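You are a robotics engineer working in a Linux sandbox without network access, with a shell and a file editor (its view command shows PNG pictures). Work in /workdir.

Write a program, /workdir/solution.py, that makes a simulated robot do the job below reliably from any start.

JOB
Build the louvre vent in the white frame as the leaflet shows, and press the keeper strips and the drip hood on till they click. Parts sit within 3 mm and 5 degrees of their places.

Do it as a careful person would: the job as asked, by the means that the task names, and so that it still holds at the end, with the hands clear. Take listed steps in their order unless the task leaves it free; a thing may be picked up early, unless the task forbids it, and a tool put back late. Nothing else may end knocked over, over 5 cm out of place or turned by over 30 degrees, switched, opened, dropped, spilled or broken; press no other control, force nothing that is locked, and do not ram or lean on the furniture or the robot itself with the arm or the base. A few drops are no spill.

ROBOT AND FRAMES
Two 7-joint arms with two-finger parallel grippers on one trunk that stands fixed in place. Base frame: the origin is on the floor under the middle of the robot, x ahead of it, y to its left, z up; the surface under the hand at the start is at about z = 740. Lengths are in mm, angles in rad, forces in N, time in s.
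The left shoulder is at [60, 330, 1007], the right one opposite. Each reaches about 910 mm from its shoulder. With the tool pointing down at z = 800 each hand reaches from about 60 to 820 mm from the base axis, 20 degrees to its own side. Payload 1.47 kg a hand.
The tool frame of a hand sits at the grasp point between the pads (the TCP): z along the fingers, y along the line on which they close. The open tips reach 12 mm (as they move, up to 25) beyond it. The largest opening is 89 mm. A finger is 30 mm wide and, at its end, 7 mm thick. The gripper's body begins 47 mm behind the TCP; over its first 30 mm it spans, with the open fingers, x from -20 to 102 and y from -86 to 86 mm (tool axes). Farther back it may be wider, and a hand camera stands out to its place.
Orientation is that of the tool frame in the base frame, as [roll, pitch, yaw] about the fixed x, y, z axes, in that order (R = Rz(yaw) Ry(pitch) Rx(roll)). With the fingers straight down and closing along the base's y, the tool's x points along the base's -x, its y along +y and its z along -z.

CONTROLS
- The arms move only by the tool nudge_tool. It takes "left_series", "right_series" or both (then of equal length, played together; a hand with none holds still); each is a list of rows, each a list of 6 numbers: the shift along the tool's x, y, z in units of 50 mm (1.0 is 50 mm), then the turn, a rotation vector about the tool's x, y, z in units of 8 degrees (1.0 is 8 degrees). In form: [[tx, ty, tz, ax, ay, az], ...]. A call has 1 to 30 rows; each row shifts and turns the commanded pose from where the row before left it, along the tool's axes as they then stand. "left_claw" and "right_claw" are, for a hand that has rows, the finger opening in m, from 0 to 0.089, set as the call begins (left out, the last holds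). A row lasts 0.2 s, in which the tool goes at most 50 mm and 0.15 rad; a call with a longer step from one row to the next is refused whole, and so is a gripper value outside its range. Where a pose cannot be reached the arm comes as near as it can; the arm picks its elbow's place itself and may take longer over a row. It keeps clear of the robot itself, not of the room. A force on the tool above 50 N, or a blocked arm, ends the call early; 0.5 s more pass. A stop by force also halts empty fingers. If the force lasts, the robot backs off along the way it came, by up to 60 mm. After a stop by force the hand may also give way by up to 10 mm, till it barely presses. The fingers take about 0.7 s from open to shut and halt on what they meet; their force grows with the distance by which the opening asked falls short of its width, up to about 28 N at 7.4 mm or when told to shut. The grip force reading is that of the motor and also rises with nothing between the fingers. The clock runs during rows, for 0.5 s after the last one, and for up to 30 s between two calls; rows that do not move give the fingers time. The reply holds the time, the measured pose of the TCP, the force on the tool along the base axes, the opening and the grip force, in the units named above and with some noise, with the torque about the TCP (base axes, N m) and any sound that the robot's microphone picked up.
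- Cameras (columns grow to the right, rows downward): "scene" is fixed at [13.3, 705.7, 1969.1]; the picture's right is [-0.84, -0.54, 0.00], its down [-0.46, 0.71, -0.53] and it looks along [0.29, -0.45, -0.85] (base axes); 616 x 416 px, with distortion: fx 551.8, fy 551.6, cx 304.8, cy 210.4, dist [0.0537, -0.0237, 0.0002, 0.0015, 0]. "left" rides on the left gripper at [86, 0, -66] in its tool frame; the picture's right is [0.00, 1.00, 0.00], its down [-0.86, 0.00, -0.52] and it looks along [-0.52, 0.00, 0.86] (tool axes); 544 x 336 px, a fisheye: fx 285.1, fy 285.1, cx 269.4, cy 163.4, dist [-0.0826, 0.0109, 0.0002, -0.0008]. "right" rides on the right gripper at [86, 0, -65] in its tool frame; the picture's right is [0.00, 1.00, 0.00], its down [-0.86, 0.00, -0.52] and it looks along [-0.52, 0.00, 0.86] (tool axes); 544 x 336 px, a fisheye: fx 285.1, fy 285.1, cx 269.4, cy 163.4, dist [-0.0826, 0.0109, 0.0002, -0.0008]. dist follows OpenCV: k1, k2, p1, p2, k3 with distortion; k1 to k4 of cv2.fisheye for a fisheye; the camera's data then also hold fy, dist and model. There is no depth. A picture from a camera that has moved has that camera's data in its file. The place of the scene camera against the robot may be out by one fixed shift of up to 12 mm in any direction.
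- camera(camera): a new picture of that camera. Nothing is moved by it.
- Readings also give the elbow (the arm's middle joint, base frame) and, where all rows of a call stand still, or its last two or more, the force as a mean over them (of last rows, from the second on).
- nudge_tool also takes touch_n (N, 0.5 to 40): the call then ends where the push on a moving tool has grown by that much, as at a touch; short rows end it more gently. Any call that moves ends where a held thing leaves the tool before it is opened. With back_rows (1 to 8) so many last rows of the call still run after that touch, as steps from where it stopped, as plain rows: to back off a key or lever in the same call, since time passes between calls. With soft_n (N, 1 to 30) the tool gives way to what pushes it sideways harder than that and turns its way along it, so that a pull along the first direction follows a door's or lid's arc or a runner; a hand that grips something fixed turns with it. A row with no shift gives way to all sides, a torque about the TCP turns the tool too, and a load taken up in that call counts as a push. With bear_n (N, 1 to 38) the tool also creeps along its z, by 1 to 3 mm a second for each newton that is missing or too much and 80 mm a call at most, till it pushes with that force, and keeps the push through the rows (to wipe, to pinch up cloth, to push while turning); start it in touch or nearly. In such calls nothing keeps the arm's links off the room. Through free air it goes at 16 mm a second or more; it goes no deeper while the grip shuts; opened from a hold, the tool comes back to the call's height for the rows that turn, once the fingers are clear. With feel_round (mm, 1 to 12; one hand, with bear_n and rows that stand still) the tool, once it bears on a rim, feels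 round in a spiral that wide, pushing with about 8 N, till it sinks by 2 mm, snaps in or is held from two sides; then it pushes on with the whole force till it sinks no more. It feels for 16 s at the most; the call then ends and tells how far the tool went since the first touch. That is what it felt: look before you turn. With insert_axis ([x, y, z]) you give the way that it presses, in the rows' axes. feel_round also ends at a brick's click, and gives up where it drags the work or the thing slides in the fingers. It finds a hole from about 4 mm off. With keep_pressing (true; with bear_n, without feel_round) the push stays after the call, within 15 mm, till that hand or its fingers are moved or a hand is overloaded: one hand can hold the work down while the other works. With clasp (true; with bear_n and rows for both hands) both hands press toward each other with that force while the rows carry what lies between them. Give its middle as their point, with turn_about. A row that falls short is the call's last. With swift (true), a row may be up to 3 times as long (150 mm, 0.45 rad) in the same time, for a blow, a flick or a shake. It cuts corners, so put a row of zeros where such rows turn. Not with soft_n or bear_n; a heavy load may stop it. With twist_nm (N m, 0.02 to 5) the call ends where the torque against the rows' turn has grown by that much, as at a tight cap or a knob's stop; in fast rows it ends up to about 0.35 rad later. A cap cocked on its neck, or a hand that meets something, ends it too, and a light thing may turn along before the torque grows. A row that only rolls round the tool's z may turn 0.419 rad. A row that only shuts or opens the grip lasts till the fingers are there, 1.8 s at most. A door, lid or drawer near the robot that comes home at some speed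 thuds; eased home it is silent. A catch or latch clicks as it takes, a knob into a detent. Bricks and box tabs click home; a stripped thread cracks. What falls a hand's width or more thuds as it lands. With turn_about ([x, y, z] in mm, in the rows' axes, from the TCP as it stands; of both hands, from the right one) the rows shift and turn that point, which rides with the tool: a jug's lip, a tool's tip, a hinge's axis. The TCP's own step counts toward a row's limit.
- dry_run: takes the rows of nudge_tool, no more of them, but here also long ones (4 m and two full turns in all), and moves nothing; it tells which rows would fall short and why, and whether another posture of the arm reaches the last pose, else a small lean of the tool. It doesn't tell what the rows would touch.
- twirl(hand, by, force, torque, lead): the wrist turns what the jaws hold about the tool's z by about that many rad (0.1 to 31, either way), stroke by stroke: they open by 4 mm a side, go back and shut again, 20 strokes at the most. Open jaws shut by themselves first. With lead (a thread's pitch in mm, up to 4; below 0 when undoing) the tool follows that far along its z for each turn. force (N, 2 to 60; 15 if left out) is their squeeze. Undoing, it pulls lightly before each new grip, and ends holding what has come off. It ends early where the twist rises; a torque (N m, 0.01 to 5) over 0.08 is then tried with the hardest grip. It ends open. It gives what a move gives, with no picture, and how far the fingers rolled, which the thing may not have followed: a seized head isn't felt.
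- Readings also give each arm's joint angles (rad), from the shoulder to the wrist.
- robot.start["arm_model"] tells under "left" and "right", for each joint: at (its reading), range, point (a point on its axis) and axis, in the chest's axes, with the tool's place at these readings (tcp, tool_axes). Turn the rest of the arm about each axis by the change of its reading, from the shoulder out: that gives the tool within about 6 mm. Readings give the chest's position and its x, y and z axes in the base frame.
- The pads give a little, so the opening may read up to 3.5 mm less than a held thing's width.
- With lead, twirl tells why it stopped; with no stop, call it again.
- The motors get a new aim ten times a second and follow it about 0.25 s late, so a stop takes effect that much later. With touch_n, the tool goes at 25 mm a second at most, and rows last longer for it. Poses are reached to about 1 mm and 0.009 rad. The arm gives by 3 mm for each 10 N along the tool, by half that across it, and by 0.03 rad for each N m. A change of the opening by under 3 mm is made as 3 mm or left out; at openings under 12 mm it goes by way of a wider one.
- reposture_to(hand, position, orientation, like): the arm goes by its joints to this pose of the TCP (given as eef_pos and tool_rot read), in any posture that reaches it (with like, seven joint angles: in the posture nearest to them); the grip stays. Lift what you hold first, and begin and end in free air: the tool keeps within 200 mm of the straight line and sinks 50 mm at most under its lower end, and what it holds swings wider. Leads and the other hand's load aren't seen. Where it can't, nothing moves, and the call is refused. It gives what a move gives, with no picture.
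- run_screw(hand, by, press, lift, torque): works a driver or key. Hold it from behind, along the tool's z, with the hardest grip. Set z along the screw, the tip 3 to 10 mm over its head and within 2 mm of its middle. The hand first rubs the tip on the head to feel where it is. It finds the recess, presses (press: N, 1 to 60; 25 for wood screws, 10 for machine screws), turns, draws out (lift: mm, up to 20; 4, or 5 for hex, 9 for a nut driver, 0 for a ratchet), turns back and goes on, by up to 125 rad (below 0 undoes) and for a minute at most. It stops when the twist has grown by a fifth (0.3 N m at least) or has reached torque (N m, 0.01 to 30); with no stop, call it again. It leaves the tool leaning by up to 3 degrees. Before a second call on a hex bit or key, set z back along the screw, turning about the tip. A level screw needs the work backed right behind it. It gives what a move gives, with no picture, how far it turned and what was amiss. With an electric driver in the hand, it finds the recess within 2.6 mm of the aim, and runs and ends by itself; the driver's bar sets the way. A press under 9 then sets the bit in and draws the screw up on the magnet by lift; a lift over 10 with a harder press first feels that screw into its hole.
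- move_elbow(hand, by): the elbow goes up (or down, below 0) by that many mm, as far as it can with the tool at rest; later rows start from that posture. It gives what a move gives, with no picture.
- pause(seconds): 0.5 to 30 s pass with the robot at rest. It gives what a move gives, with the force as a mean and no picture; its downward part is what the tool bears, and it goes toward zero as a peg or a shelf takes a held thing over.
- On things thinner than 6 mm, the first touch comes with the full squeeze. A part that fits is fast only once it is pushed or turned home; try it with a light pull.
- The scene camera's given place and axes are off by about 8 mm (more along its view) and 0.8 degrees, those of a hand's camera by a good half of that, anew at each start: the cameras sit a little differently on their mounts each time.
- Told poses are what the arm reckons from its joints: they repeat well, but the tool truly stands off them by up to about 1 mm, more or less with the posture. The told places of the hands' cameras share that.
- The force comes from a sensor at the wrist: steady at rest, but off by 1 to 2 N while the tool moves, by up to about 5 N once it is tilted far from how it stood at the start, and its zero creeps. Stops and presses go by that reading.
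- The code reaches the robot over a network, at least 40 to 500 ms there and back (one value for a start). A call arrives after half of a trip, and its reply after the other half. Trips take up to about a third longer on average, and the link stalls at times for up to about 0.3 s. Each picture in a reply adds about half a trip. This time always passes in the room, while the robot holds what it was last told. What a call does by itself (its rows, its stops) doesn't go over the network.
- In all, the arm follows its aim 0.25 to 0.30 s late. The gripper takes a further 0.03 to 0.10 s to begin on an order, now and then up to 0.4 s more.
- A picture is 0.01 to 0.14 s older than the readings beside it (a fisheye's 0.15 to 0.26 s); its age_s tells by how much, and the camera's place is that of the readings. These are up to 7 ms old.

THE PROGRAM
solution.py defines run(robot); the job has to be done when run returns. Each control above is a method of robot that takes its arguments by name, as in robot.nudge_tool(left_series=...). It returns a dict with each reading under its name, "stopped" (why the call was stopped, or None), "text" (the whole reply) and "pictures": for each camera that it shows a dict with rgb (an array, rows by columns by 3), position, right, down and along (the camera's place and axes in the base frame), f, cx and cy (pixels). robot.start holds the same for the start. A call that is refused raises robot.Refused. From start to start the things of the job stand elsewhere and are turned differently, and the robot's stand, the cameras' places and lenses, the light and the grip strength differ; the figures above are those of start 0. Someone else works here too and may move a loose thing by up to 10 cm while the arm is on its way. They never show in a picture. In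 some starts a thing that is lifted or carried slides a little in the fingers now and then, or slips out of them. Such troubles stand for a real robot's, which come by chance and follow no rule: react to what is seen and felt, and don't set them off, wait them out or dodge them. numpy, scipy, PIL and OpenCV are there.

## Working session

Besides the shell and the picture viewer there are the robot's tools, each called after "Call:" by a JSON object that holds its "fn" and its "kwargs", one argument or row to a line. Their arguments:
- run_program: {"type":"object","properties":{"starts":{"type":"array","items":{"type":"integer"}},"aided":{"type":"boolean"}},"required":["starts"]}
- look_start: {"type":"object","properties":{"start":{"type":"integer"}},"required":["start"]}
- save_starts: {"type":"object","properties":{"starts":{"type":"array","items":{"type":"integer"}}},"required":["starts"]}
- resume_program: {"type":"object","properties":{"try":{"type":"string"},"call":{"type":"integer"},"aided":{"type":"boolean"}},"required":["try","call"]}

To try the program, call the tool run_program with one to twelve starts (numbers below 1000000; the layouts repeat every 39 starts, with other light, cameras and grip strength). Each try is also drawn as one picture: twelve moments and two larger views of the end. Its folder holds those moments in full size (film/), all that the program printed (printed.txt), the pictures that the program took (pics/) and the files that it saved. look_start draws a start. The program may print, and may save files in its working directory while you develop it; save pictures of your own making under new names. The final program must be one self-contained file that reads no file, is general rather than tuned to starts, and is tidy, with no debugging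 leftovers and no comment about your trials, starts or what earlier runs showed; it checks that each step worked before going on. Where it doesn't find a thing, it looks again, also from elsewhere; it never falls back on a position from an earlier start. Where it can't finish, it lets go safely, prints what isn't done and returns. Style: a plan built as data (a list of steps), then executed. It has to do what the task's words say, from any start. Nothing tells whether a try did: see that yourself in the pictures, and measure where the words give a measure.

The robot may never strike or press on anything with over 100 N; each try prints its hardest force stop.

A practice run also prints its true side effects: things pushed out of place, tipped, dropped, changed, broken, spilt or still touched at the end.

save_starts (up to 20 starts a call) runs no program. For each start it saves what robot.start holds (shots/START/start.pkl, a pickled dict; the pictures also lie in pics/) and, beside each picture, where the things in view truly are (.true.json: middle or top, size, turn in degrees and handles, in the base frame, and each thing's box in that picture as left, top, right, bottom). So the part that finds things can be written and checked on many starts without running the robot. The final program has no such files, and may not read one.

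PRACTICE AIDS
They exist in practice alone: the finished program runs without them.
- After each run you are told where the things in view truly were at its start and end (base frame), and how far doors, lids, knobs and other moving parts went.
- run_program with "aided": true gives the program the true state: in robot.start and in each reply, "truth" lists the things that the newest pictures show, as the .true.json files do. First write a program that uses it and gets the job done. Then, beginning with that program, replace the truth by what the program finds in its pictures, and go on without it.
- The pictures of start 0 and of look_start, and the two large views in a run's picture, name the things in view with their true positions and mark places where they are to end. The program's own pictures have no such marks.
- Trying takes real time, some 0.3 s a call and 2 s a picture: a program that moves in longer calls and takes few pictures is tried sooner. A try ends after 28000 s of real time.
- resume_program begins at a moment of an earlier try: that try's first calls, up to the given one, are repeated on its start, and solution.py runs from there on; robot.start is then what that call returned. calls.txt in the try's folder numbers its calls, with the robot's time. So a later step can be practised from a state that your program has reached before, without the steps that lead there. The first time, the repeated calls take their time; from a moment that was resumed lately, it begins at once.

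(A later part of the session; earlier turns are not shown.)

```bash
cd /workdir && cat mk.sh && wc -l src/* && cat src/a_geometry.py src/d_robot.py
```

```text
#!/bin/bash
cd /workdir; cat src/*.py > solution.py; for f in "$@"; do cat dev/$f.py >> solution.py; done; python3 -m py_compile solution.py && wc -l solution.py
  209 src/a_geometry.py
  217 src/b_vision.py
  149 src/c_find.py
  219 src/d_robot.py
  101 src/e_plan.py
  167 src/f_bench.py
  373 src/g_job.py
 1435 total
"""Builds the louvre vent: screen, two combs, seven slats, two keeper strips, drip hood.

Lengths are in mm, forces in N and angles in degrees, except for the joints (rad).
A pose is a 4 x 4 matrix. A thing's own axes have x along its length and z up from its foot.
"""
import contextlib
import copy
import functools
import itertools
import math
import re
from dataclasses import dataclass, replace

import cv2
import numpy as np
from numpy.linalg import inv, norm
from scipy.spatial.distance import cdist
from scipy.spatial.transform import Rotation

TABLE_HEIGHT = 740.0


# ---------------------------------------------------------------- poses

def shift(x=0.0, y=0.0, z=0.0):
    pose = np.eye(4)
    pose[:3, 3] = x, y, z
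    return pose


def turn(axis, degrees):
    i, j = {'x': (1, 2), 'y': (2, 0), 'z': (0, 1)}[axis]
    pose = np.eye(4)
    pose[i, i] = pose[j, j] = math.cos(math.radians(degrees))
    pose[j, i] = math.sin(math.radians(degrees))
    pose[i, j] = -pose[j, i]
    return pose


def motion(six):
    """The pose made of a shift and a rotation vector."""
    pose = shift(*six[:3])
    pose[:3, :3] = Rotation.from_rotvec(np.radians(six[3:])).as_matrix()
    return pose


def difference(start, end):
    """The shift and the rotation vector that lead from start to end, in the axes of start."""
    step = inv(start) @ end
    return np.r_[step[:3, 3], np.degrees(Rotation.from_matrix(step[:3, :3]).as_rotvec())]


def between(start, end, stride, degrees):
    """Poses from start to end, both included, so many mm and degrees apart at the most."""
    way = difference(start, end)
    count = max(1, math.ceil(norm(way[:3]) / stride), math.ceil(norm(way[3:]) / degrees))
    return [start @ motion(way * k / count) for k in range(count + 1)]


def moved(pose, points):
    return points @ pose[:3, :3].T + pose[:3, 3]


def heading(pose):
    return math.degrees(math.atan2(pose[1, 0], pose[0, 0]))


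def unit(vectors):
    return vectors / (norm(vectors, axis=-1, keepdims=True) + 1e-12)


DOWN = turn('y', 180)


# ---------------------------------------------------------------- shapes

def prism(outline, axis, low, high):
    """Corners of a convex outline, given in the two other axes, drawn out along an axis."""
    return np.array([np.insert(np.array(outline, float), axis, end, axis=1) for end in (low, high)])


def box(x0, x1, y0, y1, z0, z1):
    return prism([(x0, y0), (x1, y0), (x1, y1), (x0, y1)], 2, z0, z1)


def cut(outline, normal, point):
    """What is left of a convex outline behind the line through the point."""
    kept = []
    for a, b in zip(outline, np.roll(outline, -1, 0)):
        over_a, over_b = (a - point) @ normal, (b - point) @ normal
        if over_a <= 0:
            kept.append(a)
        if over_a * over_b < 0:
            kept.append(a + (b - a) * over_a / (over_a - over_b))
    return np.array(kept)


class Shape:
    """A union of convex prisms, with points along its edges."""

    def __init__(self, prisms, spacing=5.0, edges_above=-math.inf):
        self.prisms = prisms
        faces = max(len(corners[0]) for corners in prisms) + 2
        planes, points, tangents = [], [], []
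        for near, far in prisms:
            axis = unit(far[0] - near[0])
            normals = unit(np.vstack([np.cross(np.roll(near, -1, 0) - near, axis), axis, axis]))
            anchors = np.vstack([near, near[0], far[0]])
            normals *= np.sign(((anchors - (near + far).mean(0) / 2) * normals).sum(1))[:, None]
            planes.append(np.resize(np.c_[normals, (normals * anchors).sum(1)], (faces, 4)))
            starts = np.vstack([near, far, near])
            ends = np.vstack([np.roll(near, -1, 0), np.roll(far, -1, 0), far])
            for start, end in zip(starts, ends):
                length = norm(end - start)
                count = max(1, int(length / spacing)) if length > 2.5 else 0
                for k in range(count):
                    points.append(start + (end - start) * (k + 0.5) / count)
                    tangents.append((end - start) / length)
        self.normals, self.offsets = np.array(planes)[..., :3], np.array(planes)[..., 3]
        points, tangents = np.array(points), np.array(tangents)
        across = unit(np.cross(tangents, [0.3, 0.5, 0.81]))
        angles = np.linspace(0.01, 6.12, 36)[:, None, None]
        circle = points + 0.1 * (across * np.cos(angles) + np.cross(tangents, across) * np.sin(angles))
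        filled = (self.distance(circle) <= 0).mean(0)
        real = (filled < 0.97) & (abs(filled - 0.5) > 0.04) & (points[:, 2] > edges_above)
        first = np.unique(points[real].round(1), axis=0, return_index=True)[1]
        self.points, self.tangents = points[real][first], tangents[real][first]
        self.spacing = spacing
        self.low, self.high = points.min(0), points.max(0)

    def _heights(self, points):
        flat = points @ self.normals.reshape(-1, 3).T
        return flat.reshape(points.shape[:-1] + self.offsets.shape) - self.offsets

    def distance(self, points):
        """A lower bound of each point's distance from the shape; below zero inside it."""
        return self._heights(points).max(-1).min(-1)

    def hides(self, points, eye):
        """Which of the points the shape hides from the eye."""
        start, end = self._heights(points) + 0.03, self._heights(eye) + 0.03
        crossing = start / np.where(start == end, 1e-9, start - end)
        enters = np.where(start > end, crossing, 0).max(-1)
        leaves = np.where(start <= end, crossing * np.where(start == end, -1, 1), 1).min(-1)
        return (np.maximum(enters, 0) < np.minimum(leaves, 1)).any(-1)


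SLOT_LEAN, SLOT_PITCH, FIRST_SLOT, SLOT_COUNT = 35.0, 27.0, -91.7, 7
FLOOR, COMB_HEIGHT, COMB_SEAT, END_WALL, SIDE_WALL = 13.0, 46.9, 88.5, 59.0, 39.0


def frame_shape():
    parts = [box(-135, 135, -122.8, 122.8, 0, 9.5), box(-130.8, -110, -59.7, 59.7, FLOOR, 34.7)]
    for s in (1, -1):
        parts += [box(s * 95.2, s * 127, -114.9, 114.9, 9.5, FLOOR),
                  box(-95.2, 95.2, s * 69.1, s * 114.9, 9.5, FLOOR),
                  box(s * 107.1, s * 110.1, -98, 98, FLOOR, END_WALL),
                  box(-107.1, 107.1, s * 95.1, s * 98, FLOOR, SIDE_WALL)]
    return Shape(parts, 7)


def screen_shape():
    parts = [box(-5, 5, -68, 68, 0, 5), box(-1.5, 1.5, -20, 20, 5, 17), box(-96, 96, -68, 68, 0, 3)]
    for s in (1, -1):
        parts += [box(s * 96, s * 106, -78, 78, 0, 5), box(-96, 96, s * 68, s * 78, 0, 5)]
    return Shape(parts)


def comb_shape():
    lean = math.radians(SLOT_LEAN - 1)
    across, up = np.array([math.cos(lean), math.sin(lean)]), np.array([-math.sin(lean), math.cos(lean)])
    parts = [box(-106.5, 106.5, -6, 6, 0, 10.5)]
    for k in range(SLOT_COUNT + 1):
        tooth = np.array([(-106.5, 10.5), (106.5, 10.5), (106.5, COMB_HEIGHT), (-106.5, COMB_HEIGHT)])
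        for slot, side, depth, flare in ((k - 1, -1, 5, 0.5), (k, 1, 6, 0.35)):
            if 0 <= slot < SLOT_COUNT:
                lip = np.array([FIRST_SLOT + slot * SLOT_PITCH, COMB_HEIGHT]) - side * 1.95 * across
                tooth = cut(tooth, side * across, lip)
                tooth = cut(tooth, side * across * math.cos(flare) + up * math.sin(flare), lip - depth * up)
        parts.append(prism(tooth, 1, -6, 6))
    return Shape(parts)


def hood_shape():
    return Shape([box(-74, 74, -12.5, -2.5, 11, 14.7), box(-74, 74, -12.5, -9.5, 0, 11),
                  box(-74, 74, -5.6, -2.5, 0, 11),
                  prism([(-2.5, 14.7), (12.3, 2.6), (10.9, 1), (-3.9, 13.2)], 0, -74, 74)], 4)


def tip_reach(gap):
    """How far the finger tips stand out beyond the TCP at this opening."""
    return math.sqrt(55 ** 2 - (gap / 2 - 9.035) ** 2) - 30.04


def open_fingers_shape():
    return Shape([box(-14.4, 15, s * 44.4, s * outer, back, front)
                  for s in (1, -1) for outer, back, front in ((52.5, -6, 10.3), (53.45, -27, -6))], 2)


def hand_prisms(gap):
    """The hand in its tool frame: fingers and links first, then body, plug and camera."""
    tip, half, wide = tip_reach(gap), gap / 2, 50 + 0.4 * gap
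    parts = []
    for s in (1, -1):
        link = [(s * half, tip - 43), (s * (half + 21), tip - 43), (s * wide, -42), (s * wide, -52), (s * half, -52)]
        parts += [box(-15, 15, s * half, s * (half + 6.5), tip - 7, tip),
                  box(-15, 15, s * half, s * (half + 12), tip - 43, tip - 7), prism(link, 0, -20, 20)]
    return parts + [box(-22, 35, -55, 55, -150, -47), box(-52, -22, -35, 35, -125, -80),
                    box(35, 102, -25, 25, -110, -50)]


# ---------------------------------------------------------------- arms and hands

UPPER_ARM, FOREARM = np.array([52.5, 0, 293]), np.array([-77.5, 0, 342.5])
WRIST, TOOL_LENGTH = np.array([-76, 0, 97.0]), 149.8
JOINT_LOW = np.array([-3.054, -2.024, -3.054, 0.76, -3.054, -0.7, -3.054])  # short of folding the hand back
JOINT_HIGH = np.array([3.054, 2.059, 3.054, 3.159, 3.054, 3.106, 3.054])
ROW_UNITS = np.array([50, 50, 50, 8, 8, 8])
WIDE_OPEN = 89


class Trouble(Exception):
    """Something did not go as planned."""


class Jam(Trouble):
    """A part is stuck where it cannot be taken out again."""


def about(axis, angles):
    """Rotation matrices for an array of joint angles."""
    i, j = {'y': (2, 0), 'z': (0, 1)}[axis]
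    matrices = np.tile(np.eye(3), np.shape(angles) + (1, 1))
    matrices[..., i, i] = matrices[..., j, j] = np.cos(angles)
    matrices[..., j, i], matrices[..., i, j] = np.sin(angles), -np.sin(angles)
    return matrices


def wrapped(angles):
    return (angles + np.pi) % (2 * np.pi) - np.pi


def camera_at(position, azimuth, tilt):
    """The tool pose that puts the camera at the position, tilted from straight down toward the azimuth."""
    facing = turn('z', azimuth) @ turn('y', CAMERA_TILT - tilt) @ DOWN
    return shift(*position) @ facing @ shift(*-CAMERA_MOUNT[:3, 3])


class Arm:
    """The kinematics of one arm."""

    def __init__(self, side):
        self.side, self.outward = side, 1 if side == 'left' else -1
        self.shoulder = np.array([60, 330 * self.outward, 1007.0])
        self.signs = np.array([-self.outward, 1] * 4)[:7]

    def chain(self, joints):
        """The tool's pose and the places of elbow and wrist, for one posture or many."""
        angles = (joints * self.signs).T
        upper = about('z', angles[0]) @ about('y', angles[1]) @ about('z', angles[2])
        fore = upper @ about('y', angles[3])
        flange = fore @ about('z', angles[4]) @ about('y', angles[5])
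        elbow = self.shoulder + upper @ UPPER_ARM
        wrist = elbow + fore @ FOREARM
        tool = np.tile(np.eye(4), joints.shape[:-1] + (1, 1))
        tool[..., :3, :3] = flange @ about('z', angles[6] + np.pi)
        tool[..., :3, 3] = wrist + flange @ (WRIST + [0, 0, TOOL_LENGTH])
        return tool, elbow, wrist

    def postures(self, tool):
        """Joint angles that give the tool this pose, for a close series of angles of the last joint."""
        q7 = np.linspace(-3.05, 3.05, 240)
        flange = tool[:3, :3] @ about('z', -q7 - np.pi)
        reach = tool[:3, 3] - flange @ (WRIST + [0, 0, TOOL_LENGTH]) - self.shoulder
        bend = ((reach ** 2).sum(1) - UPPER_ARM @ UPPER_ARM - FOREARM @ FOREARM) / (2 * norm(UPPER_ARM) * norm(FOREARM))
        q4 = math.atan2(*UPPER_ARM[::2]) - math.atan2(*FOREARM[::2]) + np.arccos(np.clip(bend, -1, 1))
        in_forearm, in_flange = about('y', -q4) @ UPPER_ARM + FOREARM, np.einsum('nji,nj->ni', flange, reach)
        sine = -in_flange[:, 1] / in_forearm[:, 0]
        fits = (abs(bend) < 1) & (abs(sine) < 1)
        q4, q7, flange, in_forearm, in_flange, sine = (v[fits] for v in (q4, q7, flange, in_forearm, in_flange, sine))
        found = []
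        for q5 in (np.arcsin(sine), wrapped(np.pi - np.arcsin(sine))):
            q6 = wrapped(np.arctan2(np.cos(q5) * in_forearm[:, 0], in_forearm[:, 2])
                         - np.arctan2(in_flange[:, 0], in_flange[:, 2]))
            upper = flange @ about('y', -q6) @ about('z', -q5) @ about('y', -q4)
            for s in (1, -1):
                q1, q2 = np.arctan2(s * upper[:, 1, 2], s * upper[:, 0, 2]), s * np.arccos(upper[:, 2, 2].clip(-1, 1))
                found.append(np.c_[q1, q2, np.arctan2(s * upper[:, 2, 1], -s * upper[:, 2, 0]), q4, q5, q6, q7])
        joints = np.vstack(found) * self.signs
        return joints[((joints > JOINT_LOW) & (joints < JOINT_HIGH)).all(1)]

    def strain(self, joints):
        """How awkward postures are: near the joints' limits, twisted, or with a low elbow."""
        margin = np.minimum(joints - JOINT_LOW, JOINT_HIGH - joints)
        sag = np.maximum(0, 1200 - self.chain(joints)[1][..., 2]) / 150
        return np.maximum(0, 0.5 - margin) ** 2 @ [20, 20, 20, 10, 20, 20, 20] + sag ** 2 \
            + joints ** 2 @ [0.1, 0, 0.3, 0, 0.3, 0, 0]

    def effort(self, *tools):
        """The least strain with which the hardest of the poses can be held; infinite if it is out of reach."""
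        return max(self.strain(self.postures(tool)).min(initial=math.inf) for tool in tools)

    def follow(self, tools):
        """The postures for the first pose, and for each the mean cost of going on through the others."""
        options = self.postures(tools[-1])
        costs = self.strain(options)
        for tool in reversed(tools[:-1]):
            earlier = self.postures(tool)
            onward = costs + 4 * cdist(earlier, options, 'sqeuclidean')
            options, costs = earlier, self.strain(earlier) + onward.min(1, initial=math.inf)
        return options, costs / len(tools)

    def ranked_postures(self, tools, near):
        """Yields a few unlike postures for the first pose from which the others follow smoothly, best first."""
        options, costs = self.follow(tools)
        costs = costs + 0.2 * ((options - near) ** 2).sum(1)
        for _ in range(5):
            if costs.min(initial=math.inf) < math.inf:
                best = options[costs.argmin()]
                yield best
                costs[abs(options - best).max(1) < 0.7] = math.inf


class Hand(Arm):
    """One hand of the robot. It keeps the pose last commanded (aim) and what it holds (load, in tool axes)."""

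    def __init__(self, robot, side, readings):
        super().__init__(side)
        self.robot, self.readings = robot, readings
        self.mount, self.offsets, self.calibrated = CAMERA_MOUNT, np.zeros(7), False
        self.aim, self.load, self.clicks = self.pose, None, 0
        resting = self.postures(shift(300, 560 * self.outward, 1080) @ turn('z', -40 * self.outward) @ DOWN)
        self.rest = resting[self.strain(resting).argmin()]

    def reading(self, name):
        return np.array(self.readings[f'{self.side}_{name}'], float)

    @property
    def leverage(self):
        """How the tool shifts and turns, in its own axes, for a degree of each joint."""
        tool, *others = self.chain(self.joints + np.radians(np.eye(8, 7, -1) / 100))[0]
        return 100 * np.array([difference(tool, other) for other in others])

    @property
    def pose(self):
        """The tool's pose as told, put right for the offsets of the joints."""
        told = shift(*self.reading('eef_pos'))
        told[:3, :3] = Rotation.from_euler('xyz', self.reading('tool_rot')).as_matrix()
        return told @ motion(self.offsets @ self.leverage)

    @property
    def joints(self):
        return self.reading('joint angles')

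    @property
    def gap(self):
        return float(self.reading('finger_gap'))

    def call(self, control, **arguments):
        """Works a control of the robot; gives the reason why it stopped early, or an empty text."""
        reply = getattr(self.robot, control)(**arguments)
        self.readings.update(reply)
        self.clicks += bool(re.search(r'heard.*(snap|click)', reply['text']))
        return reply['stopped'] or ''

    def give_up(self, reason):
        self.aim = self.pose
        raise Trouble(f'the {self.side} hand was stopped: {reason}')

    def move(self, goal, stride=40.0, touch=None, opening=None, still=0):
        """Goes straight to the goal, by stride mm a row; tells whether a touch of so many N ended the move."""
        start, way = self.aim, difference(self.aim, goal)
        poses = between(start, goal, stride, 7) + [goal] * still
        rows = [(difference(a, b) / ROW_UNITS).round(6).tolist() for a, b in zip(poses, poses[1:])]
        options = {'touch_n': touch} if touch else {}
        if opening is not None:
            options[f'{self.side}_claw'] = opening / 1000
        for first in range(0, len(rows), 30):
            reason = self.call('nudge_tool', **{f'{self.side}_series': rows[first:first + 30]}, **options)
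            if touch and "row's line" in reason:
                done = difference(start, self.pose)[:3] @ way[:3] / (way[:3] @ way[:3])
                self.aim = start @ motion(way * np.clip(done, 0, 1))
                return True
            if reason:
                self.give_up(reason)
        self.aim = goal
        return False

    def correct(self, goal):
        """The aim that brings the tool to the goal, in view of how it now stands off its aim."""
        return goal @ inv(self.pose) @ self.aim

    def grip(self, opening):
        """Sets the opening; should something slip from between the fingers meanwhile, they go on."""
        with contextlib.suppress(Trouble):
            return self.move(self.aim, opening=opening)
        return self.move(self.aim, opening=opening)

    def swing(self, joints):
        """Goes by the joints to a posture."""
        tool = self.chain(joints)[0]
        reason = self.call('reposture_to', hand=self.side, position=tool[:3, 3].tolist(), like=joints.tolist(),
                           orientation=Rotation.from_matrix(tool[:3, :3]).as_euler('xyz').tolist())
        if reason:
            self.give_up(reason)
        self.aim = tool @ motion(self.offsets @ self.leverage)

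    def feel(self):
        """Force and torque (N mm) on the tool at rest, in the base axes."""
        self.call('pause', seconds=0.6)
        return np.array([self.reading('ft_force'), 1000 * self.reading('torque')])

    def bear(self, push, free):
        """Presses with a force, given in the base axes, till that is reached or something clicks, and eases off.

        The arm gives unevenly, so it is steered by how the force differs from its reading in free air.
        """
        start, clicks = self.aim, self.clicks
        for _ in range(14):
            missing = push + self.reading('ft_force') - free
            if self.clicks > clicks or missing @ unit(push) < 3:
                break
            self.move(shift(*np.clip(0.25 * missing, -6, 6)) @ self.aim, stride=3, still=1)
        self.move(start, stride=6)

    def shoot(self):
        self.call('pause', seconds=0.6)
        return Shot(self, self.robot.camera(camera=self.side)['pictures'][self.side])
```

```bash
cd /workdir && cat src/e_plan.py src/f_bench.py
```

```text
# ---------------------------------------------------------------- grasps and the plan

@functools.cache
def hand_shape(gap):
    return Shape(hand_prisms(gap), 6)


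def clearance(shape, pose, things):
    """How near a shape at this pose comes to the nearest of the things, up to 60 mm."""
    points, least = moved(pose, shape.points), 60.0
    for thing in things:
        local, hull = moved(inv(thing.pose), points), thing.kind.hull
        near = ((local > hull.low - least) & (local < hull.high + least)).all(1)
        if near.any():
            least = min(least, hull.distance(local[near]).min(), shape.distance(moved(inv(pose), thing.outline())).min())
    return least


@dataclass(eq=False)
class Grasp:
    tool: np.ndarray      # in the part's axes
    width: float
    opening: float
    closing: float
    cost: float
    twist: float = 0      # by so much the closing fingers turn the part


def pinches(width, opening, top, tips, offsets, pitches, yaws=(0, 180), closing=0):
    """Grasps across a part, with the lowest corner of the fingers at one of the heights in tips.

    Offsets shift the pinched patch from the part's middle and pitches lean the hand, both toward its camera.
    The first of each series is the one preferred.
    """
    for tip, offset, pitch, yaw in itertools.product(tips, offsets, pitches, yaws):
        tool = shift(z=tip + 15 * abs(math.sin(math.radians(pitch)))) @ turn('y', -pitch) @ shift(z=tip_reach(width))
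        pad = moved(tool, np.mgrid[-14.5:15, 0:1, 0.5:40].reshape(3, -1).T - [0, 0, tip_reach(width)])
        middle = pad[pad[:, 2] < top, 0].mean()
        cost = 0.3 * abs(tip - tips[0]) + 0.08 * abs(offset) + 0.06 * abs(pitch - pitches[0])
        yield Grasp(turn('z', yaw) @ shift(-offset - middle) @ tool @ DOWN, width, opening, closing, cost)


GRASPS = {
    SCREEN: [*pinches(3.5, 20, 17, (6.5,), (0,), (0, -15, 15, -30), (90, 270))],
    COMB: [*pinches(12, 24, COMB_HEIGHT, (29,), (0, 27, -27, 54), (0, -15, 15, -30, -45))],
    SLAT: [*pinches(3, 12, 38, (19, 24), (0, 20, -20), (0, -15, 15, -30))],
    KEEPER: [*pinches(19, 27, 12.4, (3, 6.5), (0, 25, -25, 50, -50), (0, -15, 15, -30, -45))],
    HOOD: [*pinches(24.8, 32, 6, (-11,), (45, -45, 54, -54), (0, -15, 15, -30, -45))],
}
MAKESHIFT = {KEEPER: [*pinches(19, 23.5, 12.4, (6.5,), (90, -90), (0, -15, 15, -30))]}  # to get it out of a tight place
# The hood's sloping lip holds only by its very edge, so on the table it can just be slid; it is lifted by an overhang.
SLIDING = [*pinches(24.8, 34, 3, (1,), (0,), (0, -15, -30, -45))]
TURNING = [replace(grasp, tool=turn('z', twist) @ grasp.tool, twist=twist, cost=abs(twist) / 10)
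           for grasp in pinches(20, 52, 8, (1,), (0,), (-45,)) for twist in (25, -25, 40, -40)]
FINGER_TIPS = [*pinches(0, 0, 1.2, (0,), (0,), (0, -15, 15, -30, 30, -45))]


AS_IT_IS = (np.eye(4),)
EITHER_END = (np.eye(4), turn('z', 180))
LEANING = tuple(shift(0, -7.5, 11) @ turn('x', angle) @ shift(0, 7.5, -11) for angle in (0, 4, 8, 12))


@dataclass
class Step:
    task: str
    kind: Kind
    seat: np.ndarray      # where the part belongs, in the frame's axes
    way: tuple            # heights over the seat: start of the way in, places to feel that it runs free, end
    slack: float          # so far short of the end it may be let go
    top: np.ndarray       # where the finger tips feel for the seated part, in its axes
    variants: tuple = AS_IT_IS  # turns of the part on its way in that do as well
    push: float = 0       # with so many N a part that clicks is pushed while it is still held
    presses: tuple = ()   # places along a part that clicks at which the finger tips press it home
    firmness: float = 0   # and with so many N
    sweep: np.ndarray = None  # the line along which the finger tips meet a raised end of a slat


def slot(k):
    """The seat of the slat in slot k, counted from the red block."""
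    mouth = shift(FIRST_SLOT + k * SLOT_PITCH, 0, FLOOR + COMB_HEIGHT)
    return mouth @ turn('y', -SLOT_LEAN) @ turn('z', 90) @ shift(z=-44)


SIDES = (('left', 1), ('right', -1))
UPRIGHT = turn('x', SLOT_LEAN)
PLAN = [
    Step('lay the insect screen into the frame', SCREEN, shift(z=FLOOR), (56, 42, 0), 10,
         shift(z=17) @ turn('z', 90), EITHER_END),
    *[Step(f'stand a comb along the {side} wall', COMB, shift(0, s * (COMB_SEAT - 0.7), FLOOR), (56, 42, 22, 0), 3.5,
           shift(2, 0, COMB_HEIGHT)) for side, s in SIDES],
    *[Step(f'slide slat {SLOT_COUNT - k} into its slots', SLAT, slot(k), (56, 5), 20,
           shift(z=38), EITHER_END, sweep=shift(0, -4, 49)) for k in range(SLOT_COUNT - 1, 0, -1)],
    Step('start the last slat in its slots by the near wall and let it slide home', SLAT, slot(0), (56, 25.5), 8,
         shift(0, -1.5, 38) @ UPRIGHT @ shift(y=3), EITHER_END, sweep=shift(z=47) @ UPRIGHT @ shift(y=2.5)),
    *[Step(f'press a keeper strip onto the {side} comb', KEEPER, shift(0, s * COMB_SEAT, 56.7), (18, 0), 11,
           shift(z=12.4), EITHER_END, push=22, presses=(0, 70, -70), firmness=32) for side, s in SIDES],
    Step('press the drip hood onto the far wall', HOOD, shift(116.1, 0, 48) @ turn('z', -90), (22, 0), 9.5,
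         shift(0, -7.5, 14.7) @ turn('z', 90), LEANING, presses=(0, 45, -45), firmness=38),
]


# ---------------------------------------------------------------- getting about and looking

AIR = 105  # hands travel so high over the table


def obstacle(*limits):
    shape = Shape([box(*limits)], 20)
    return Kind('obstacle', shape, shape, '', 0, [])


RACKS = {SLAT: obstacle(-62, 62, -15, 15, 0, 20), COMB: obstacle(-58, 58, -20, 20, 0, 20)}
TABLE_TOP, ARM_BASE = obstacle(-2, 900, -900, 900, -40, 0), obstacle(-75, 75, -75, 75, -300, 60)


class Bench:
    """The two hands and what they know of the table."""

    def __init__(self, robot):
        readings = dict(robot.start)
        self.hands = [Hand(robot, side, readings) for side in ('right', 'left')]
        self.table, self.frame, self.top = TABLE_HEIGHT, None, None
        self.fixed, self.loose = [], []
        self.furniture = [Thing(ARM_BASE, shift(*hand.shoulder)) for hand in self.hands]

    def things(self, but=None):
        return [thing for thing in self.fixed + self.loose if thing is not but]

    @staticmethod
    def bodies(gap, load, tool):
        return [(hand_shape(round(gap)), tool)] + ([(load.kind.hull, tool @ load.pose)] if load else [])

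    def height(self, gap, load, tool):
        """How far the lowest point of a hand and its load is over the table."""
        return min(moved(pose, shape.points)[:, 2].min() for shape, pose in self.bodies(gap, load, tool)) - self.table

    def raised(self, gap, load, tool):
        return shift(z=max(0, AIR - self.height(gap, load, tool))) @ tool

    def is_free(self, hand, postures):
        """Whether arm, hand and load stay in free air in all of these postures."""
        for tool, elbow, wrist in zip(*hand.chain(postures)):
            links = np.vstack([np.linspace(elbow, wrist, 5), np.linspace(wrist, (tool @ shift(z=-150))[:3, 3], 3)])
            if self.height(hand.gap, hand.load, tool) < AIR - 22 or links[:, 2].min() < self.table + 140:
                return False
            if any(thing.distance(links).min() < 70 for thing in self.fixed):
                return False
            if any(clearance(*body, self.fixed) < 10 for body in self.bodies(hand.gap, hand.load, tool)):
                return False
        return True

    def routes(self, hand, start, end):
        """Yields the straight swing, then detours that pass higher and nearer to the shoulder."""
        yield [start, end]
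        middle = (start + end) / 2
        tool = hand.chain(middle)[0]
        inward = unit((hand.shoulder - tool[:3, 3]) * [1, 1, 0])
        for up, back in ((60, 0), (60, 80), (140, 80), (140, 170), (220, 220)):
            options = hand.postures(shift(*inward * back) @ shift(z=up) @ self.raised(hand.gap, hand.load, tool))
            if len(options):
                yield [start, options[norm(options - middle, axis=1).argmin()], end]
        yield [start, hand.rest, end]

    def swing_to(self, hand, postures, opening=None):
        """Lifts the hand into free air, sets its opening, and swings it to the first posture to which there is a way."""
        lifted = self.raised(hand.gap, hand.load, hand.aim)
        if lifted[2, 3] > hand.aim[2, 3] + 5:
            hand.move(lifted, stride=25)
        if opening is not None and abs(hand.gap - opening) > 1:
            hand.grip(opening)
        for joints in postures:
            for route in self.routes(hand, hand.joints, joints):
                if self.is_free(hand, np.vstack([np.linspace(a, b, 16)[1:] for a, b in zip(route, route[1:])])):
                    with contextlib.suppress(hand.robot.Refused):
                        for posture in route[1:]:
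                            hand.swing(posture)
                        return
        raise Trouble(f'the {hand.side} hand finds no free way')

    def park(self, but=None):
        for hand in self.hands:
            if hand is not but and abs(hand.joints - hand.rest).max() > 0.2:
                self.swing_to(hand, [hand.rest])

    def travel(self, hand, tools, opening=None):
        """Takes the hand to the first pose, ready for the others; the other hand makes room."""
        self.park(but=hand)
        self.swing_to(hand, hand.ranked_postures(tools, hand.joints), opening)

    def viewpoints(self, hand, point, distance, tilts):
        """Yields strain and tool pose for the ways in which the hand's camera can look at a point."""
        for azimuth, tilt in itertools.product(range(-180, 180, 30), tilts):
            back = (turn('z', azimuth) @ turn('y', -tilt))[:3, 2]
            tool = camera_at(point + distance * back, azimuth, tilt + 6)
            strain = hand.effort(tool)
            if strain < 6 and self.height(WIDE_OPEN, None, tool) > AIR \
                    and clearance(hand_shape(WIDE_OPEN), tool, self.fixed) > 35:
                yield strain + norm(difference(hand.aim, tool)[3:]) / 300, tool

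    def look(self, point, count=1, distance=280, tilts=(5, 20, 35), hands=None):
        """Pictures of a point from up to so many sides, taken by the hand that gets there more easily."""
        choices = [(hand, list(self.viewpoints(hand, point, distance, tilts))) for hand in hands or self.hands]
        hand, views = max(choices, key=lambda choice: sum(1 / (1 + strain) for strain, _ in choice[1]))
        chosen = []
        while views and len(chosen) < count:
            scores = [min([norm(difference(tool, other)[3:]) for other in chosen], default=0) / 20 - strain
                      for strain, tool in views]
            chosen.append(views.pop(np.argmax(scores))[1])
        return self.pictures(hand, sorted(chosen, key=heading))

    def pictures(self, hand, tools):
        shots = []
        for tool in tools:
            with contextlib.suppress(Trouble):
                self.travel(hand, [tool], WIDE_OPEN)
                shots.append(hand.shoot())
        return shots

    def sweep(self, x):
        """Pictures of the whole table from higher up than anything on it."""
        views = ((400, -15, 15), (140, 0, 15), (140, 0, 42), (300, -15, 42))
        return [shot for hand in self.hands for shot in self.pictures(
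            hand, [camera_at((x, y * hand.outward, 1150), azimuth * hand.outward, tilt) for y, azimuth, tilt in views])]

    def find_frame(self):
        """Finds the frame and calibrates both arms and their cameras on it, keeping off whatever stands behind it."""
        shots = []
        for x in (430, 500, 360):
            shots += self.sweep(x)
            for frame in search(FRAME, 1, shots, (300, 850, -350, 400), self.table, [])[:1]:
                self.fixed = [frame, Thing(LEAFLET, frame.pose @ shift(140) @ turn('z', -90))]
                for hand in self.hands:
                    shots += self.look(frame.pose[:3, 3] + [0, 0, 30], 6, 290, (5, 20, 35, 50), [hand])
                pose = calibrate(self.hands, shots, FRAME.shape, frame.pose)
                if pose is not None:
                    frame.pose, self.frame, self.table = pose, frame, pose[2, 3]
                    return shots
        raise Trouble('the frame is not to be found')

    def scan(self, count=1, distance=330):
        """Pictures of the table all round the frame."""
        spots = ((-40, -300), (250, -300), (250, 0), (250, 300), (-40, 280), (-130, 0))
        return [shot for x, y in spots for shot in self.look(self.frame.pose[:3, 3] + [x, y, 0], count, distance)]

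    def table_area(self):
        return self.top.pose[0, 3] - 70, 1080, -640, 700

    def survey(self, kinds):
        """Finds the frame, the leaflet, the table's edge and so many parts of each kind."""
        shots = self.find_frame()
        for leaflet in search(LEAFLET, 1, shots, (self.frame.pose[0, 3], 1080, -640, 700), self.table, [self.frame])[:1]:
            self.fixed = [self.frame, leaflet]
        shots += self.scan()
        self.top = Thing(TABLE_TOP, table_edge(shots, self.frame.pose))
        for kind, count in kinds.items():
            self.loose += search(kind, count, shots, self.table_area(), self.table, self.things())[:count]
        self.furniture += [Thing(RACKS[part.kind], part.pose @ shift(z=self.table - part.pose[2, 3]))
                           for part in self.loose if part.pose[2, 3] > self.table + 2]

    def find_again(self, kind, last_seen):
        """Looks for a part round the place where it was last seen, then all over the table."""
        if last_seen is not None:
            x, y = last_seen[:2]
            yield from search(kind, 1, self.look(last_seen, 3), (x - 230, x + 230, y - 230, y + 230),
                              self.table, self.things())[:1]
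        yield from search(kind, 2, self.scan(2, 300), self.table_area(), self.table, self.things())[:2]
```

```bash
cd /workdir && cat src/g_job.py
```

```text
# ---------------------------------------------------------------- building

@dataclass
class Carry:
    hand: Hand
    grasp: Grasp
    variant: np.ndarray = None  # how the part is turned on its way into its seat, if it goes there
    track: tuple = ()           # else the poses through which it goes to a spot where it is taken anew


PLAY_IN_HAND = {COMB: (1, 0.3, 3, 0.4, 2, 0.4), HOOD: (2, 1.5, 3, 5, 2, 0.5)}  # shifts and turns, in tool axes


def handiest(costs):
    """Of the holds whose costs are given, the three cheapest of each hand."""
    ranked = sorted(costs, key=lambda hold: (hold[0].side, costs[hold]))
    return [hold for _, holds in itertools.groupby(ranked, lambda hold: hold[0]) for hold in list(holds)[:3]]


class Builder(Bench):
    """Picks the parts up and builds them in."""

    def __init__(self, robot):
        super().__init__(robot)
        self.in_hand, self.last_seen, self.hand_at_frame = None, None, None

    @property
    def clicks(self):
        return sum(hand.clicks for hand in self.hands)

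    def course(self, grasp, kind, poses):
        """The tool poses that hold a part in the given poses, after one in free air over the first."""
        tools = [pose @ grasp.tool for pose in poses]
        return [self.raised(grasp.opening, kind and Thing(kind, inv(grasp.tool)), tools[0]), *tools]

    def cost(self, hand, grasp, part, poses):
        """How awkward it is to hold the part in a series of poses; infinite where it cannot be done."""
        above, *_, tool = self.course(grasp, part.kind, poses)
        strain = hand.effort(above, tool)
        if strain > 8:
            return math.inf
        room = clearance(hand_shape(grasp.opening), tool, [self.top, *self.things(part), *self.furniture])
        if room < 0.3 or clearance(hand_shape(grasp.opening), above, self.fixed) < 12:
            return math.inf
        return strain + max(0, 3 - room)

    def holds(self, part, poses, grasps):
        """The cost of each hand and grasp that can hold the part in these poses."""
        costs = {(hand, grasp): grasp.cost + self.cost(hand, grasp, part, poses)
                 for hand in self.hands for grasp in grasps}
        return {hold: cost for hold, cost in costs.items() if cost < math.inf}

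    def way_in(self, step, variant):
        return [self.frame.pose @ step.seat @ variant @ shift(z=height) for height in step.way]

    def seating(self, hold, part, step):
        """The cost of leading the part into its seat with this hold, and the variant that is best for that."""
        costs = [40 * math.sqrt(1 - variant[2, 2]) + self.cost(*hold, part, self.way_in(step, variant))
                 for variant in step.variants]
        return min(costs), step.variants[np.argmin(costs)]

    def relays(self, part, picks, ends):
        """Yields cost and carry for the ways to set a part down at a spot from which it can go to its seat."""
        firsts, seconds = handiest(picks), handiest(ends)
        for x, y, angle in itertools.product(range(-90, 211, 60), (-330, -260, -190, 190, 260, 330), range(0, 360, 30)):
            spot = self.frame.pose @ shift(x, y) @ turn('z', angle)
            if clearance(part.kind.hull, spot, self.things(part) + self.furniture) > 40:
                onward = min((ends[hold] + self.cost(*hold, part, [spot]) for hold in seconds), default=math.inf)
                for hold in firsts if onward < math.inf else ():
                    yield onward + picks[hold] + self.cost(*hold, part, [spot]), Carry(*hold, track=(spot,))

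    def tracks(self, part, ends):
        """Yields cost and track for the ways to slide a part over the table's edge, or at least nearer to it."""
        for y in (-320, -285, -355):
            corners = [shift(*(self.frame.pose @ shift(x, y) - part.pose)[:3, 3]) @ part.pose for x in (90, 180)]
            if norm((corners[0] - part.pose)[:3, 3]) > 80:
                yield 40, (corners[0],)
            for angle in (0, 180):
                end = self.top.pose @ shift(20, y) @ turn('z', angle)
                onward = min((cost + self.cost(*hold, part, [end]) for hold, cost in ends.items()), default=math.inf)
                yield from ((onward, track) for track in [(end,), *[(corner, end) for corner in corners]])

    def slides(self, part, ends):
        """Yields cost and carry for the free tracks along which a hand can slide the part."""
        firsts = self.holds(part, [part.pose], SLIDING)
        for cost, track in self.tracks(part, ends):
            poses = [pose for a, b in zip((part.pose, *track), track) for pose in between(a, b, 25, 15)[1:]]
            rooms = [clearance(part.kind.hull, pose, self.things(part) + self.furniture) for pose in poses]
            for hand, grasp in handiest(firsts) if cost < math.inf and min(rooms) > 3 else ():
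                tools = [pose @ grasp.tool for pose in (part.pose, *poses[::-3][::-1])]
                effort = hand.follow(tools)[1].min(initial=math.inf) * len(tools) / 3 + 30 / min(rooms)
                yield cost + grasp.cost + effort + sum(self.cost(hand, grasp, part, [pose]) for pose in track), \
                    Carry(hand, grasp, track=track)

    def turns(self, part):
        """Yields cost and carry for the ways to turn a far part on the spot, so that a leaning hand can take it."""
        for (hand, grasp), cost in self.holds(part, [part.pose], TURNING).items():
            if clearance(part.kind.hull, part.pose @ turn('z', grasp.twist), self.things(part) + self.furniture) > 3:
                yield cost, Carry(hand, grasp, track=(part.pose,))

    def choices(self, part, step):
        """Yields groups of costs and carries: first those that lead straight into the seat, then the roundabout."""
        picks = self.holds(part, [part.pose], GRASPS[part.kind])
        seatings = {hold: self.seating(hold, part, step) for hold in picks}
        yield [(picks[hold] + cost, Carry(*hold, variant)) for hold, (cost, variant) in seatings.items()]
        ends = {hold: self.seating(hold, part, step)[0] + hold[1].cost
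                for hold in itertools.product(self.hands, GRASPS[part.kind])}
        ends = {hold: cost for hold, cost in ends.items() if cost < math.inf}
        picks.update(self.holds(part, [part.pose], MAKESHIFT.get(part.kind, ())))
        yield self.slides(part, ends) if part.kind is HOOD else self.relays(part, picks, ends)
        yield self.turns(part)

    def plan_carry(self, part, step):
        for options in self.choices(part, step):
            cost, carry = min(options, key=lambda option: option[0], default=(math.inf, None))
            if cost < math.inf:
                return carry
        raise Trouble(f'the {part.kind.name} cannot be reached')

    def look_over(self, part, carry):
        """Brings the hand over the part, the last joint a quarter turn off, and takes a picture from the side."""
        hand, course = carry.hand, self.course(carry.grasp, part.kind, [part.pose])
        self.park(but=hand)
        turned = [joints - np.eye(7)[6] * math.copysign(math.pi / 2, joints[6]) * s
                  for joints in hand.ranked_postures(course, hand.joints) for s in (1, -1)]
        try:
            self.swing_to(hand, [joints for joints in turned if abs(joints[6]) < JOINT_HIGH[6]], WIDE_OPEN)
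        except Trouble:
            return self.look(part.pose[:3, 3], 2, 240)
        return [hand.shoot()]

    def confirm(self, part, shots):
        """Corrects the part's pose from close by; tells whether it is there at all.

        Unless the part has been moved, its heading is better known from the many earlier pictures.
        """
        shape, others, trials = part.kind.shape, self.things(part), []
        for across in (0, 5, -5, 10, -10):
            rough = fit_on_plane(shots, shape, part.pose @ shift(y=across), others, (5, 3, 1.5))[0]
            trials.append(fit_on_plane(shots, shape, slid_along(shots, shape, rough, others), others, (2, 1, 0.7)))
        new_pose, new_fit = max(trials, key=lambda trial: trial[1].support)
        part.pose, fit = fit_on_plane(shots, shape, part.pose, others, (2, 1.5, 1, 1), (3, 3, 1, 0.005))
        if new_fit.support > fit.support and norm(difference(part.pose, new_pose)) > 3:
            part.pose, fit = new_pose, new_fit
        return fit.support > 0.52

    def candidates(self, kind):
        """Yields the known parts of a kind, the surest first, then those that a new search turns up."""
        yield from sorted([part for part in self.loose if part.kind is kind], key=lambda part: -part.merit)[:1]
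        for part in self.find_again(kind, self.last_seen):
            self.loose.append(part)
            yield part

    def approach(self, step):
        """Ends with a hand over a part that has just been seen in its place; gives the part and the carry."""
        for part in self.candidates(step.kind):
            for _ in range(4):
                carry, before = self.plan_carry(part, step), part.pose
                if not self.confirm(part, self.look_over(part, carry)):
                    break
                change = difference(before, part.pose)
                if norm(change) < 6 and self.cost(carry.hand, carry.grasp, part, [part.pose]) < math.inf:
                    return part, carry
            self.loose.remove(part)
            self.last_seen = part.pose[:3, 3]
        raise Trouble(f'no {step.kind.name} is to be found')

    @staticmethod
    def descend(hand, goal, stride=5.0):
        """Moves toward the goal for as long as it gets on; gives the distance that is left."""
        left = math.inf
        while True:
            touched = hand.move(goal, stride, touch=4)
            before, left = left, norm(difference(hand.pose, goal)[:3])
            if not touched or left > before - 1:
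                return left

    @staticmethod
    def check_grip(hand, grasp):
        if not (max(1.2, grasp.width - 3.5) < hand.gap < grasp.width + 2.5 and hand.reading('grip_force') > 6):
            raise Trouble('the part is not in the fingers')

    def pick_up(self, part, hand, grasp):
        above, tool = self.course(grasp, part.kind, [part.pose])
        self.travel(hand, [above, tool], grasp.opening)
        hand.move(shift(z=55) @ tool, stride=25)
        if self.descend(hand, tool) > 4:
            raise Trouble(f'something keeps the hand from the {part.kind.name}')
        hand.grip(grasp.closing)
        hand.load = Thing(part.kind, motion(difference(hand.pose, tool) * [1, 0, 1, 0, 1, 0]) @ inv(grasp.tool))
        self.in_hand = part, hand, grasp
        self.loose.remove(part)
        self.check_grip(hand, grasp)
        hand.move(shift(z=25) @ tool, stride=8)
        hand.move(above, stride=20)
        self.check_grip(hand, grasp)

    def slide(self, part, hand, grasp, track):
        """Pinches the part with the finger tips on the table, and slides it along the track as far as it goes."""
        poses = [pose for a, b in zip((part.pose, *track), track) for pose in between(a, b, 80, 30)]
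        above, tool, *onward = self.course(grasp, None, poses)
        self.travel(hand, [above, tool, *onward], grasp.opening)
        self.descend(hand, shift(z=3) @ tool)
        hand.move(shift(z=-5) @ tool, stride=1, touch=3)
        height = (hand.pose - tool)[2, 3]
        if height > 2:
            raise Trouble(f'something keeps the hand from the {part.kind.name}')
        hand.move(shift(z=height - 3) @ tool)
        hand.grip(grasp.closing)
        with contextlib.suppress(Trouble):
            for pose in track:
                if hand.move(shift(z=height - 2.5) @ pose @ grasp.tool, stride=5, touch=20):
                    break
        reached = hand.pose @ inv(grasp.tool) @ turn('z', grasp.twist)
        part.pose, part.merit = shift(*reached[:2, 3], self.table) @ turn('z', heading(reached)), 2.0
        hand.grip(grasp.opening)

    def release(self, hand, grasp):
        hand.grip(grasp.opening)
        hand.load, self.in_hand = None, None

    def set_down(self, spot):
        part, hand, grasp = self.in_hand
        self.travel(hand, self.course(grasp, part.kind, [spot]))
        self.check_grip(hand, grasp)
        self.descend(hand, spot @ shift(z=-1) @ inv(hand.load.pose), 3)
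        self.release(hand, grasp)
        part.pose, part.merit = spot, 2.0
        self.loose.append(part)

    @staticmethod
    def measure(hand):
        """Corrects from a picture how the load sits in the hand."""
        shot, load = hand.shoot(), hand.load
        starts = [shift(z=slid) @ load.pose for slid in (0, 4, 8)]
        fits = [fit_edges([shot], load.kind.shape, lambda values, _: inv(hand.mount) @ motion(values) @ start,
                          PLAY_IN_HAND[load.kind], (6, 4, 2, 1, 0.7)) for start in starts]
        best = np.argmax([fit.support for fit in fits])
        load.pose = motion(fits[best].values) @ starts[best]

    def lead_in(self, hand, way, step):
        """Leads the load along its way. Gives None if it got in, else the torque about its cross axis."""
        tools = [pose @ inv(hand.load.pose) for pose in way]
        hand.move(shift(z=8) @ tools[0], stride=10, still=2)
        aims = [hand.correct(tool) for tool in tools]
        self.descend(hand, aims[0], 4)
        free, clicks = hand.feel(), hand.clicks
        for aim in aims[1:]:
            left = self.descend(hand, aim, 2.5)
            torque = (hand.feel() - free)[1] @ way[0][:3, 1]
            if left > step.slack or (abs(torque) > 200 and aim is not aims[-1]):
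                return torque
        if step.push:
            hand.bear(np.array([0, 0, -step.push]), free[0])
        return torque if step.push and hand.clicks == clicks and left > 2 else None

    def build_in(self, step, variant):
        part, hand, grasp = self.in_hand
        self.travel(hand, self.course(grasp, part.kind, self.way_in(step, variant)))
        above, along = hand.aim, 0.0
        for across in (0, 0, 0.8, -0.8, 1.6, -1.6):
            self.check_grip(hand, grasp)
            if part.kind in PLAY_IN_HAND:
                self.measure(hand)
            way = [pose @ shift(along, across) for pose in self.way_in(step, variant)]
            torque = self.lead_in(hand, way, step)
            if torque is None:
                break
            along += 0.7 * np.sign(torque) * (abs(torque) > 100)
            hand.move(way[0] @ inv(hand.load.pose), stride=5)
            hand.move(above, stride=10)
        else:
            raise Trouble(f'the {part.kind.name} does not go in')
        self.release(hand, grasp)
        hand.move(way[-1] @ shift(z=35) @ inv(way[-1]) @ hand.aim, stride=8)
        part.pose = way[-1] @ shift(z=-step.way[-1]) @ inv(variant)

    def stroke(self, part, start, end, push=0):
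        """Moves shut finger tips from start through end till they touch, and pushes on with so many N.

        Gives how far short of the end they stay.
        """
        costs = {(hand, tips): tips.cost + self.cost(hand, tips, part, [start, end]) + 3 * (hand is not self.hand_at_frame)
                 for hand in self.hands for tips in FINGER_TIPS}
        hand, tips = min(costs, key=costs.get)
        if costs[hand, tips] == math.inf:
            raise Trouble(f'the finger tips cannot get at the {part.kind.name}')
        direction = unit(end[:3, 3] - start[:3, 3])
        self.travel(hand, self.course(tips, None, [start, end]), 0)
        hand.move(start @ tips.tool, stride=12, still=2)
        free = hand.reading('ft_force')
        if hand.move(shift(*direction * 10) @ end @ tips.tool, stride=2, touch=5) and push:
            hand.bear(direction * push, free)
        short = direction @ (end @ tips.tool - hand.pose)[:3, 3]
        hand.move(start @ tips.tool, stride=10)
        return short

    def press(self, part, spot, push=0):
        """Presses on a spot of the part; gives how much higher than in its seat the part is there."""
        height = self.stroke(part, part.pose @ spot @ shift(z=22), part.pose @ spot, push)
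        if height < -2.5:
            self.last_seen = part.pose[:3, 3]
            raise Trouble(f'the {part.kind.name} has been lost')
        return height

    def settle(self, part, step, clicks):
        """Presses the part home, if need be after sweeping a raised end off a wall; tells whether it is seated."""
        for _ in range(3):
            for along in step.presses:
                if self.clicks == clicks:
                    self.press(part, shift(along) @ step.top, step.firmness)
            height = self.press(part, step.top)
            if height < 2.5 and (not step.presses or self.clicks > clicks):
                return True
            for end in (1, -1) if step.sweep is not None else ():
                self.stroke(part, *[part.pose @ shift(end * along) @ step.sweep for along in (125, 95)])
        part.pose, part.merit = part.pose @ shift(z=height), 2.0
        return False

    def attempt(self, step):
        for _ in range(5):
            part, carry = self.approach(step)
            if carry.grasp in SLIDING + TURNING:
                self.slide(part, carry.hand, carry.grasp, carry.track)
                continue
            self.pick_up(part, carry.hand, carry.grasp)
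            if not carry.track:
                break
            self.set_down(carry.track[-1])
        else:
            raise Trouble(f'the {part.kind.name} cannot be brought to the frame')
        clicks, self.hand_at_frame = self.clicks, carry.hand
        self.build_in(step, carry.variant)
        if not self.settle(part, step, clicks):
            self.loose.append(part)
            raise (Jam if part.kind is SLAT else Trouble)(f'the {part.kind.name} is not in its seat')
        self.fixed.append(part)

    def let_go(self):
        """Puts back what a hand still holds, or notes where it was lost."""
        if self.in_hand is not None:
            part, hand, grasp = self.in_hand
            try:
                self.check_grip(hand, grasp)
                self.set_down(part.pose)
            except Trouble:
                self.last_seen = np.r_[hand.pose[:2, 3], self.table]
                self.release(hand, grasp)

    def carry_out(self, step):
        for attempts_left in reversed(range(4)):
            try:
                return self.attempt(step)
            except Trouble as trouble:
                self.let_go()
                if isinstance(trouble, Jam) or not attempts_left:
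                    raise


def run(robot):
    builder, steps = Builder(robot), list(PLAN)
    try:
        builder.survey({kind: sum(step.kind is kind for step in steps) for kind in (SCREEN, COMB, KEEPER, HOOD, SLAT)})
        while steps:
            builder.carry_out(steps[0])
            steps.pop(0)
        print('The louvre vent is built.')
    except (Trouble, robot.Refused) as trouble:
        print(f'Stopped: {trouble}. Not done: ' + '; '.join(step.task for step in steps))
    with contextlib.suppress(Trouble, robot.Refused):
        builder.park()
```

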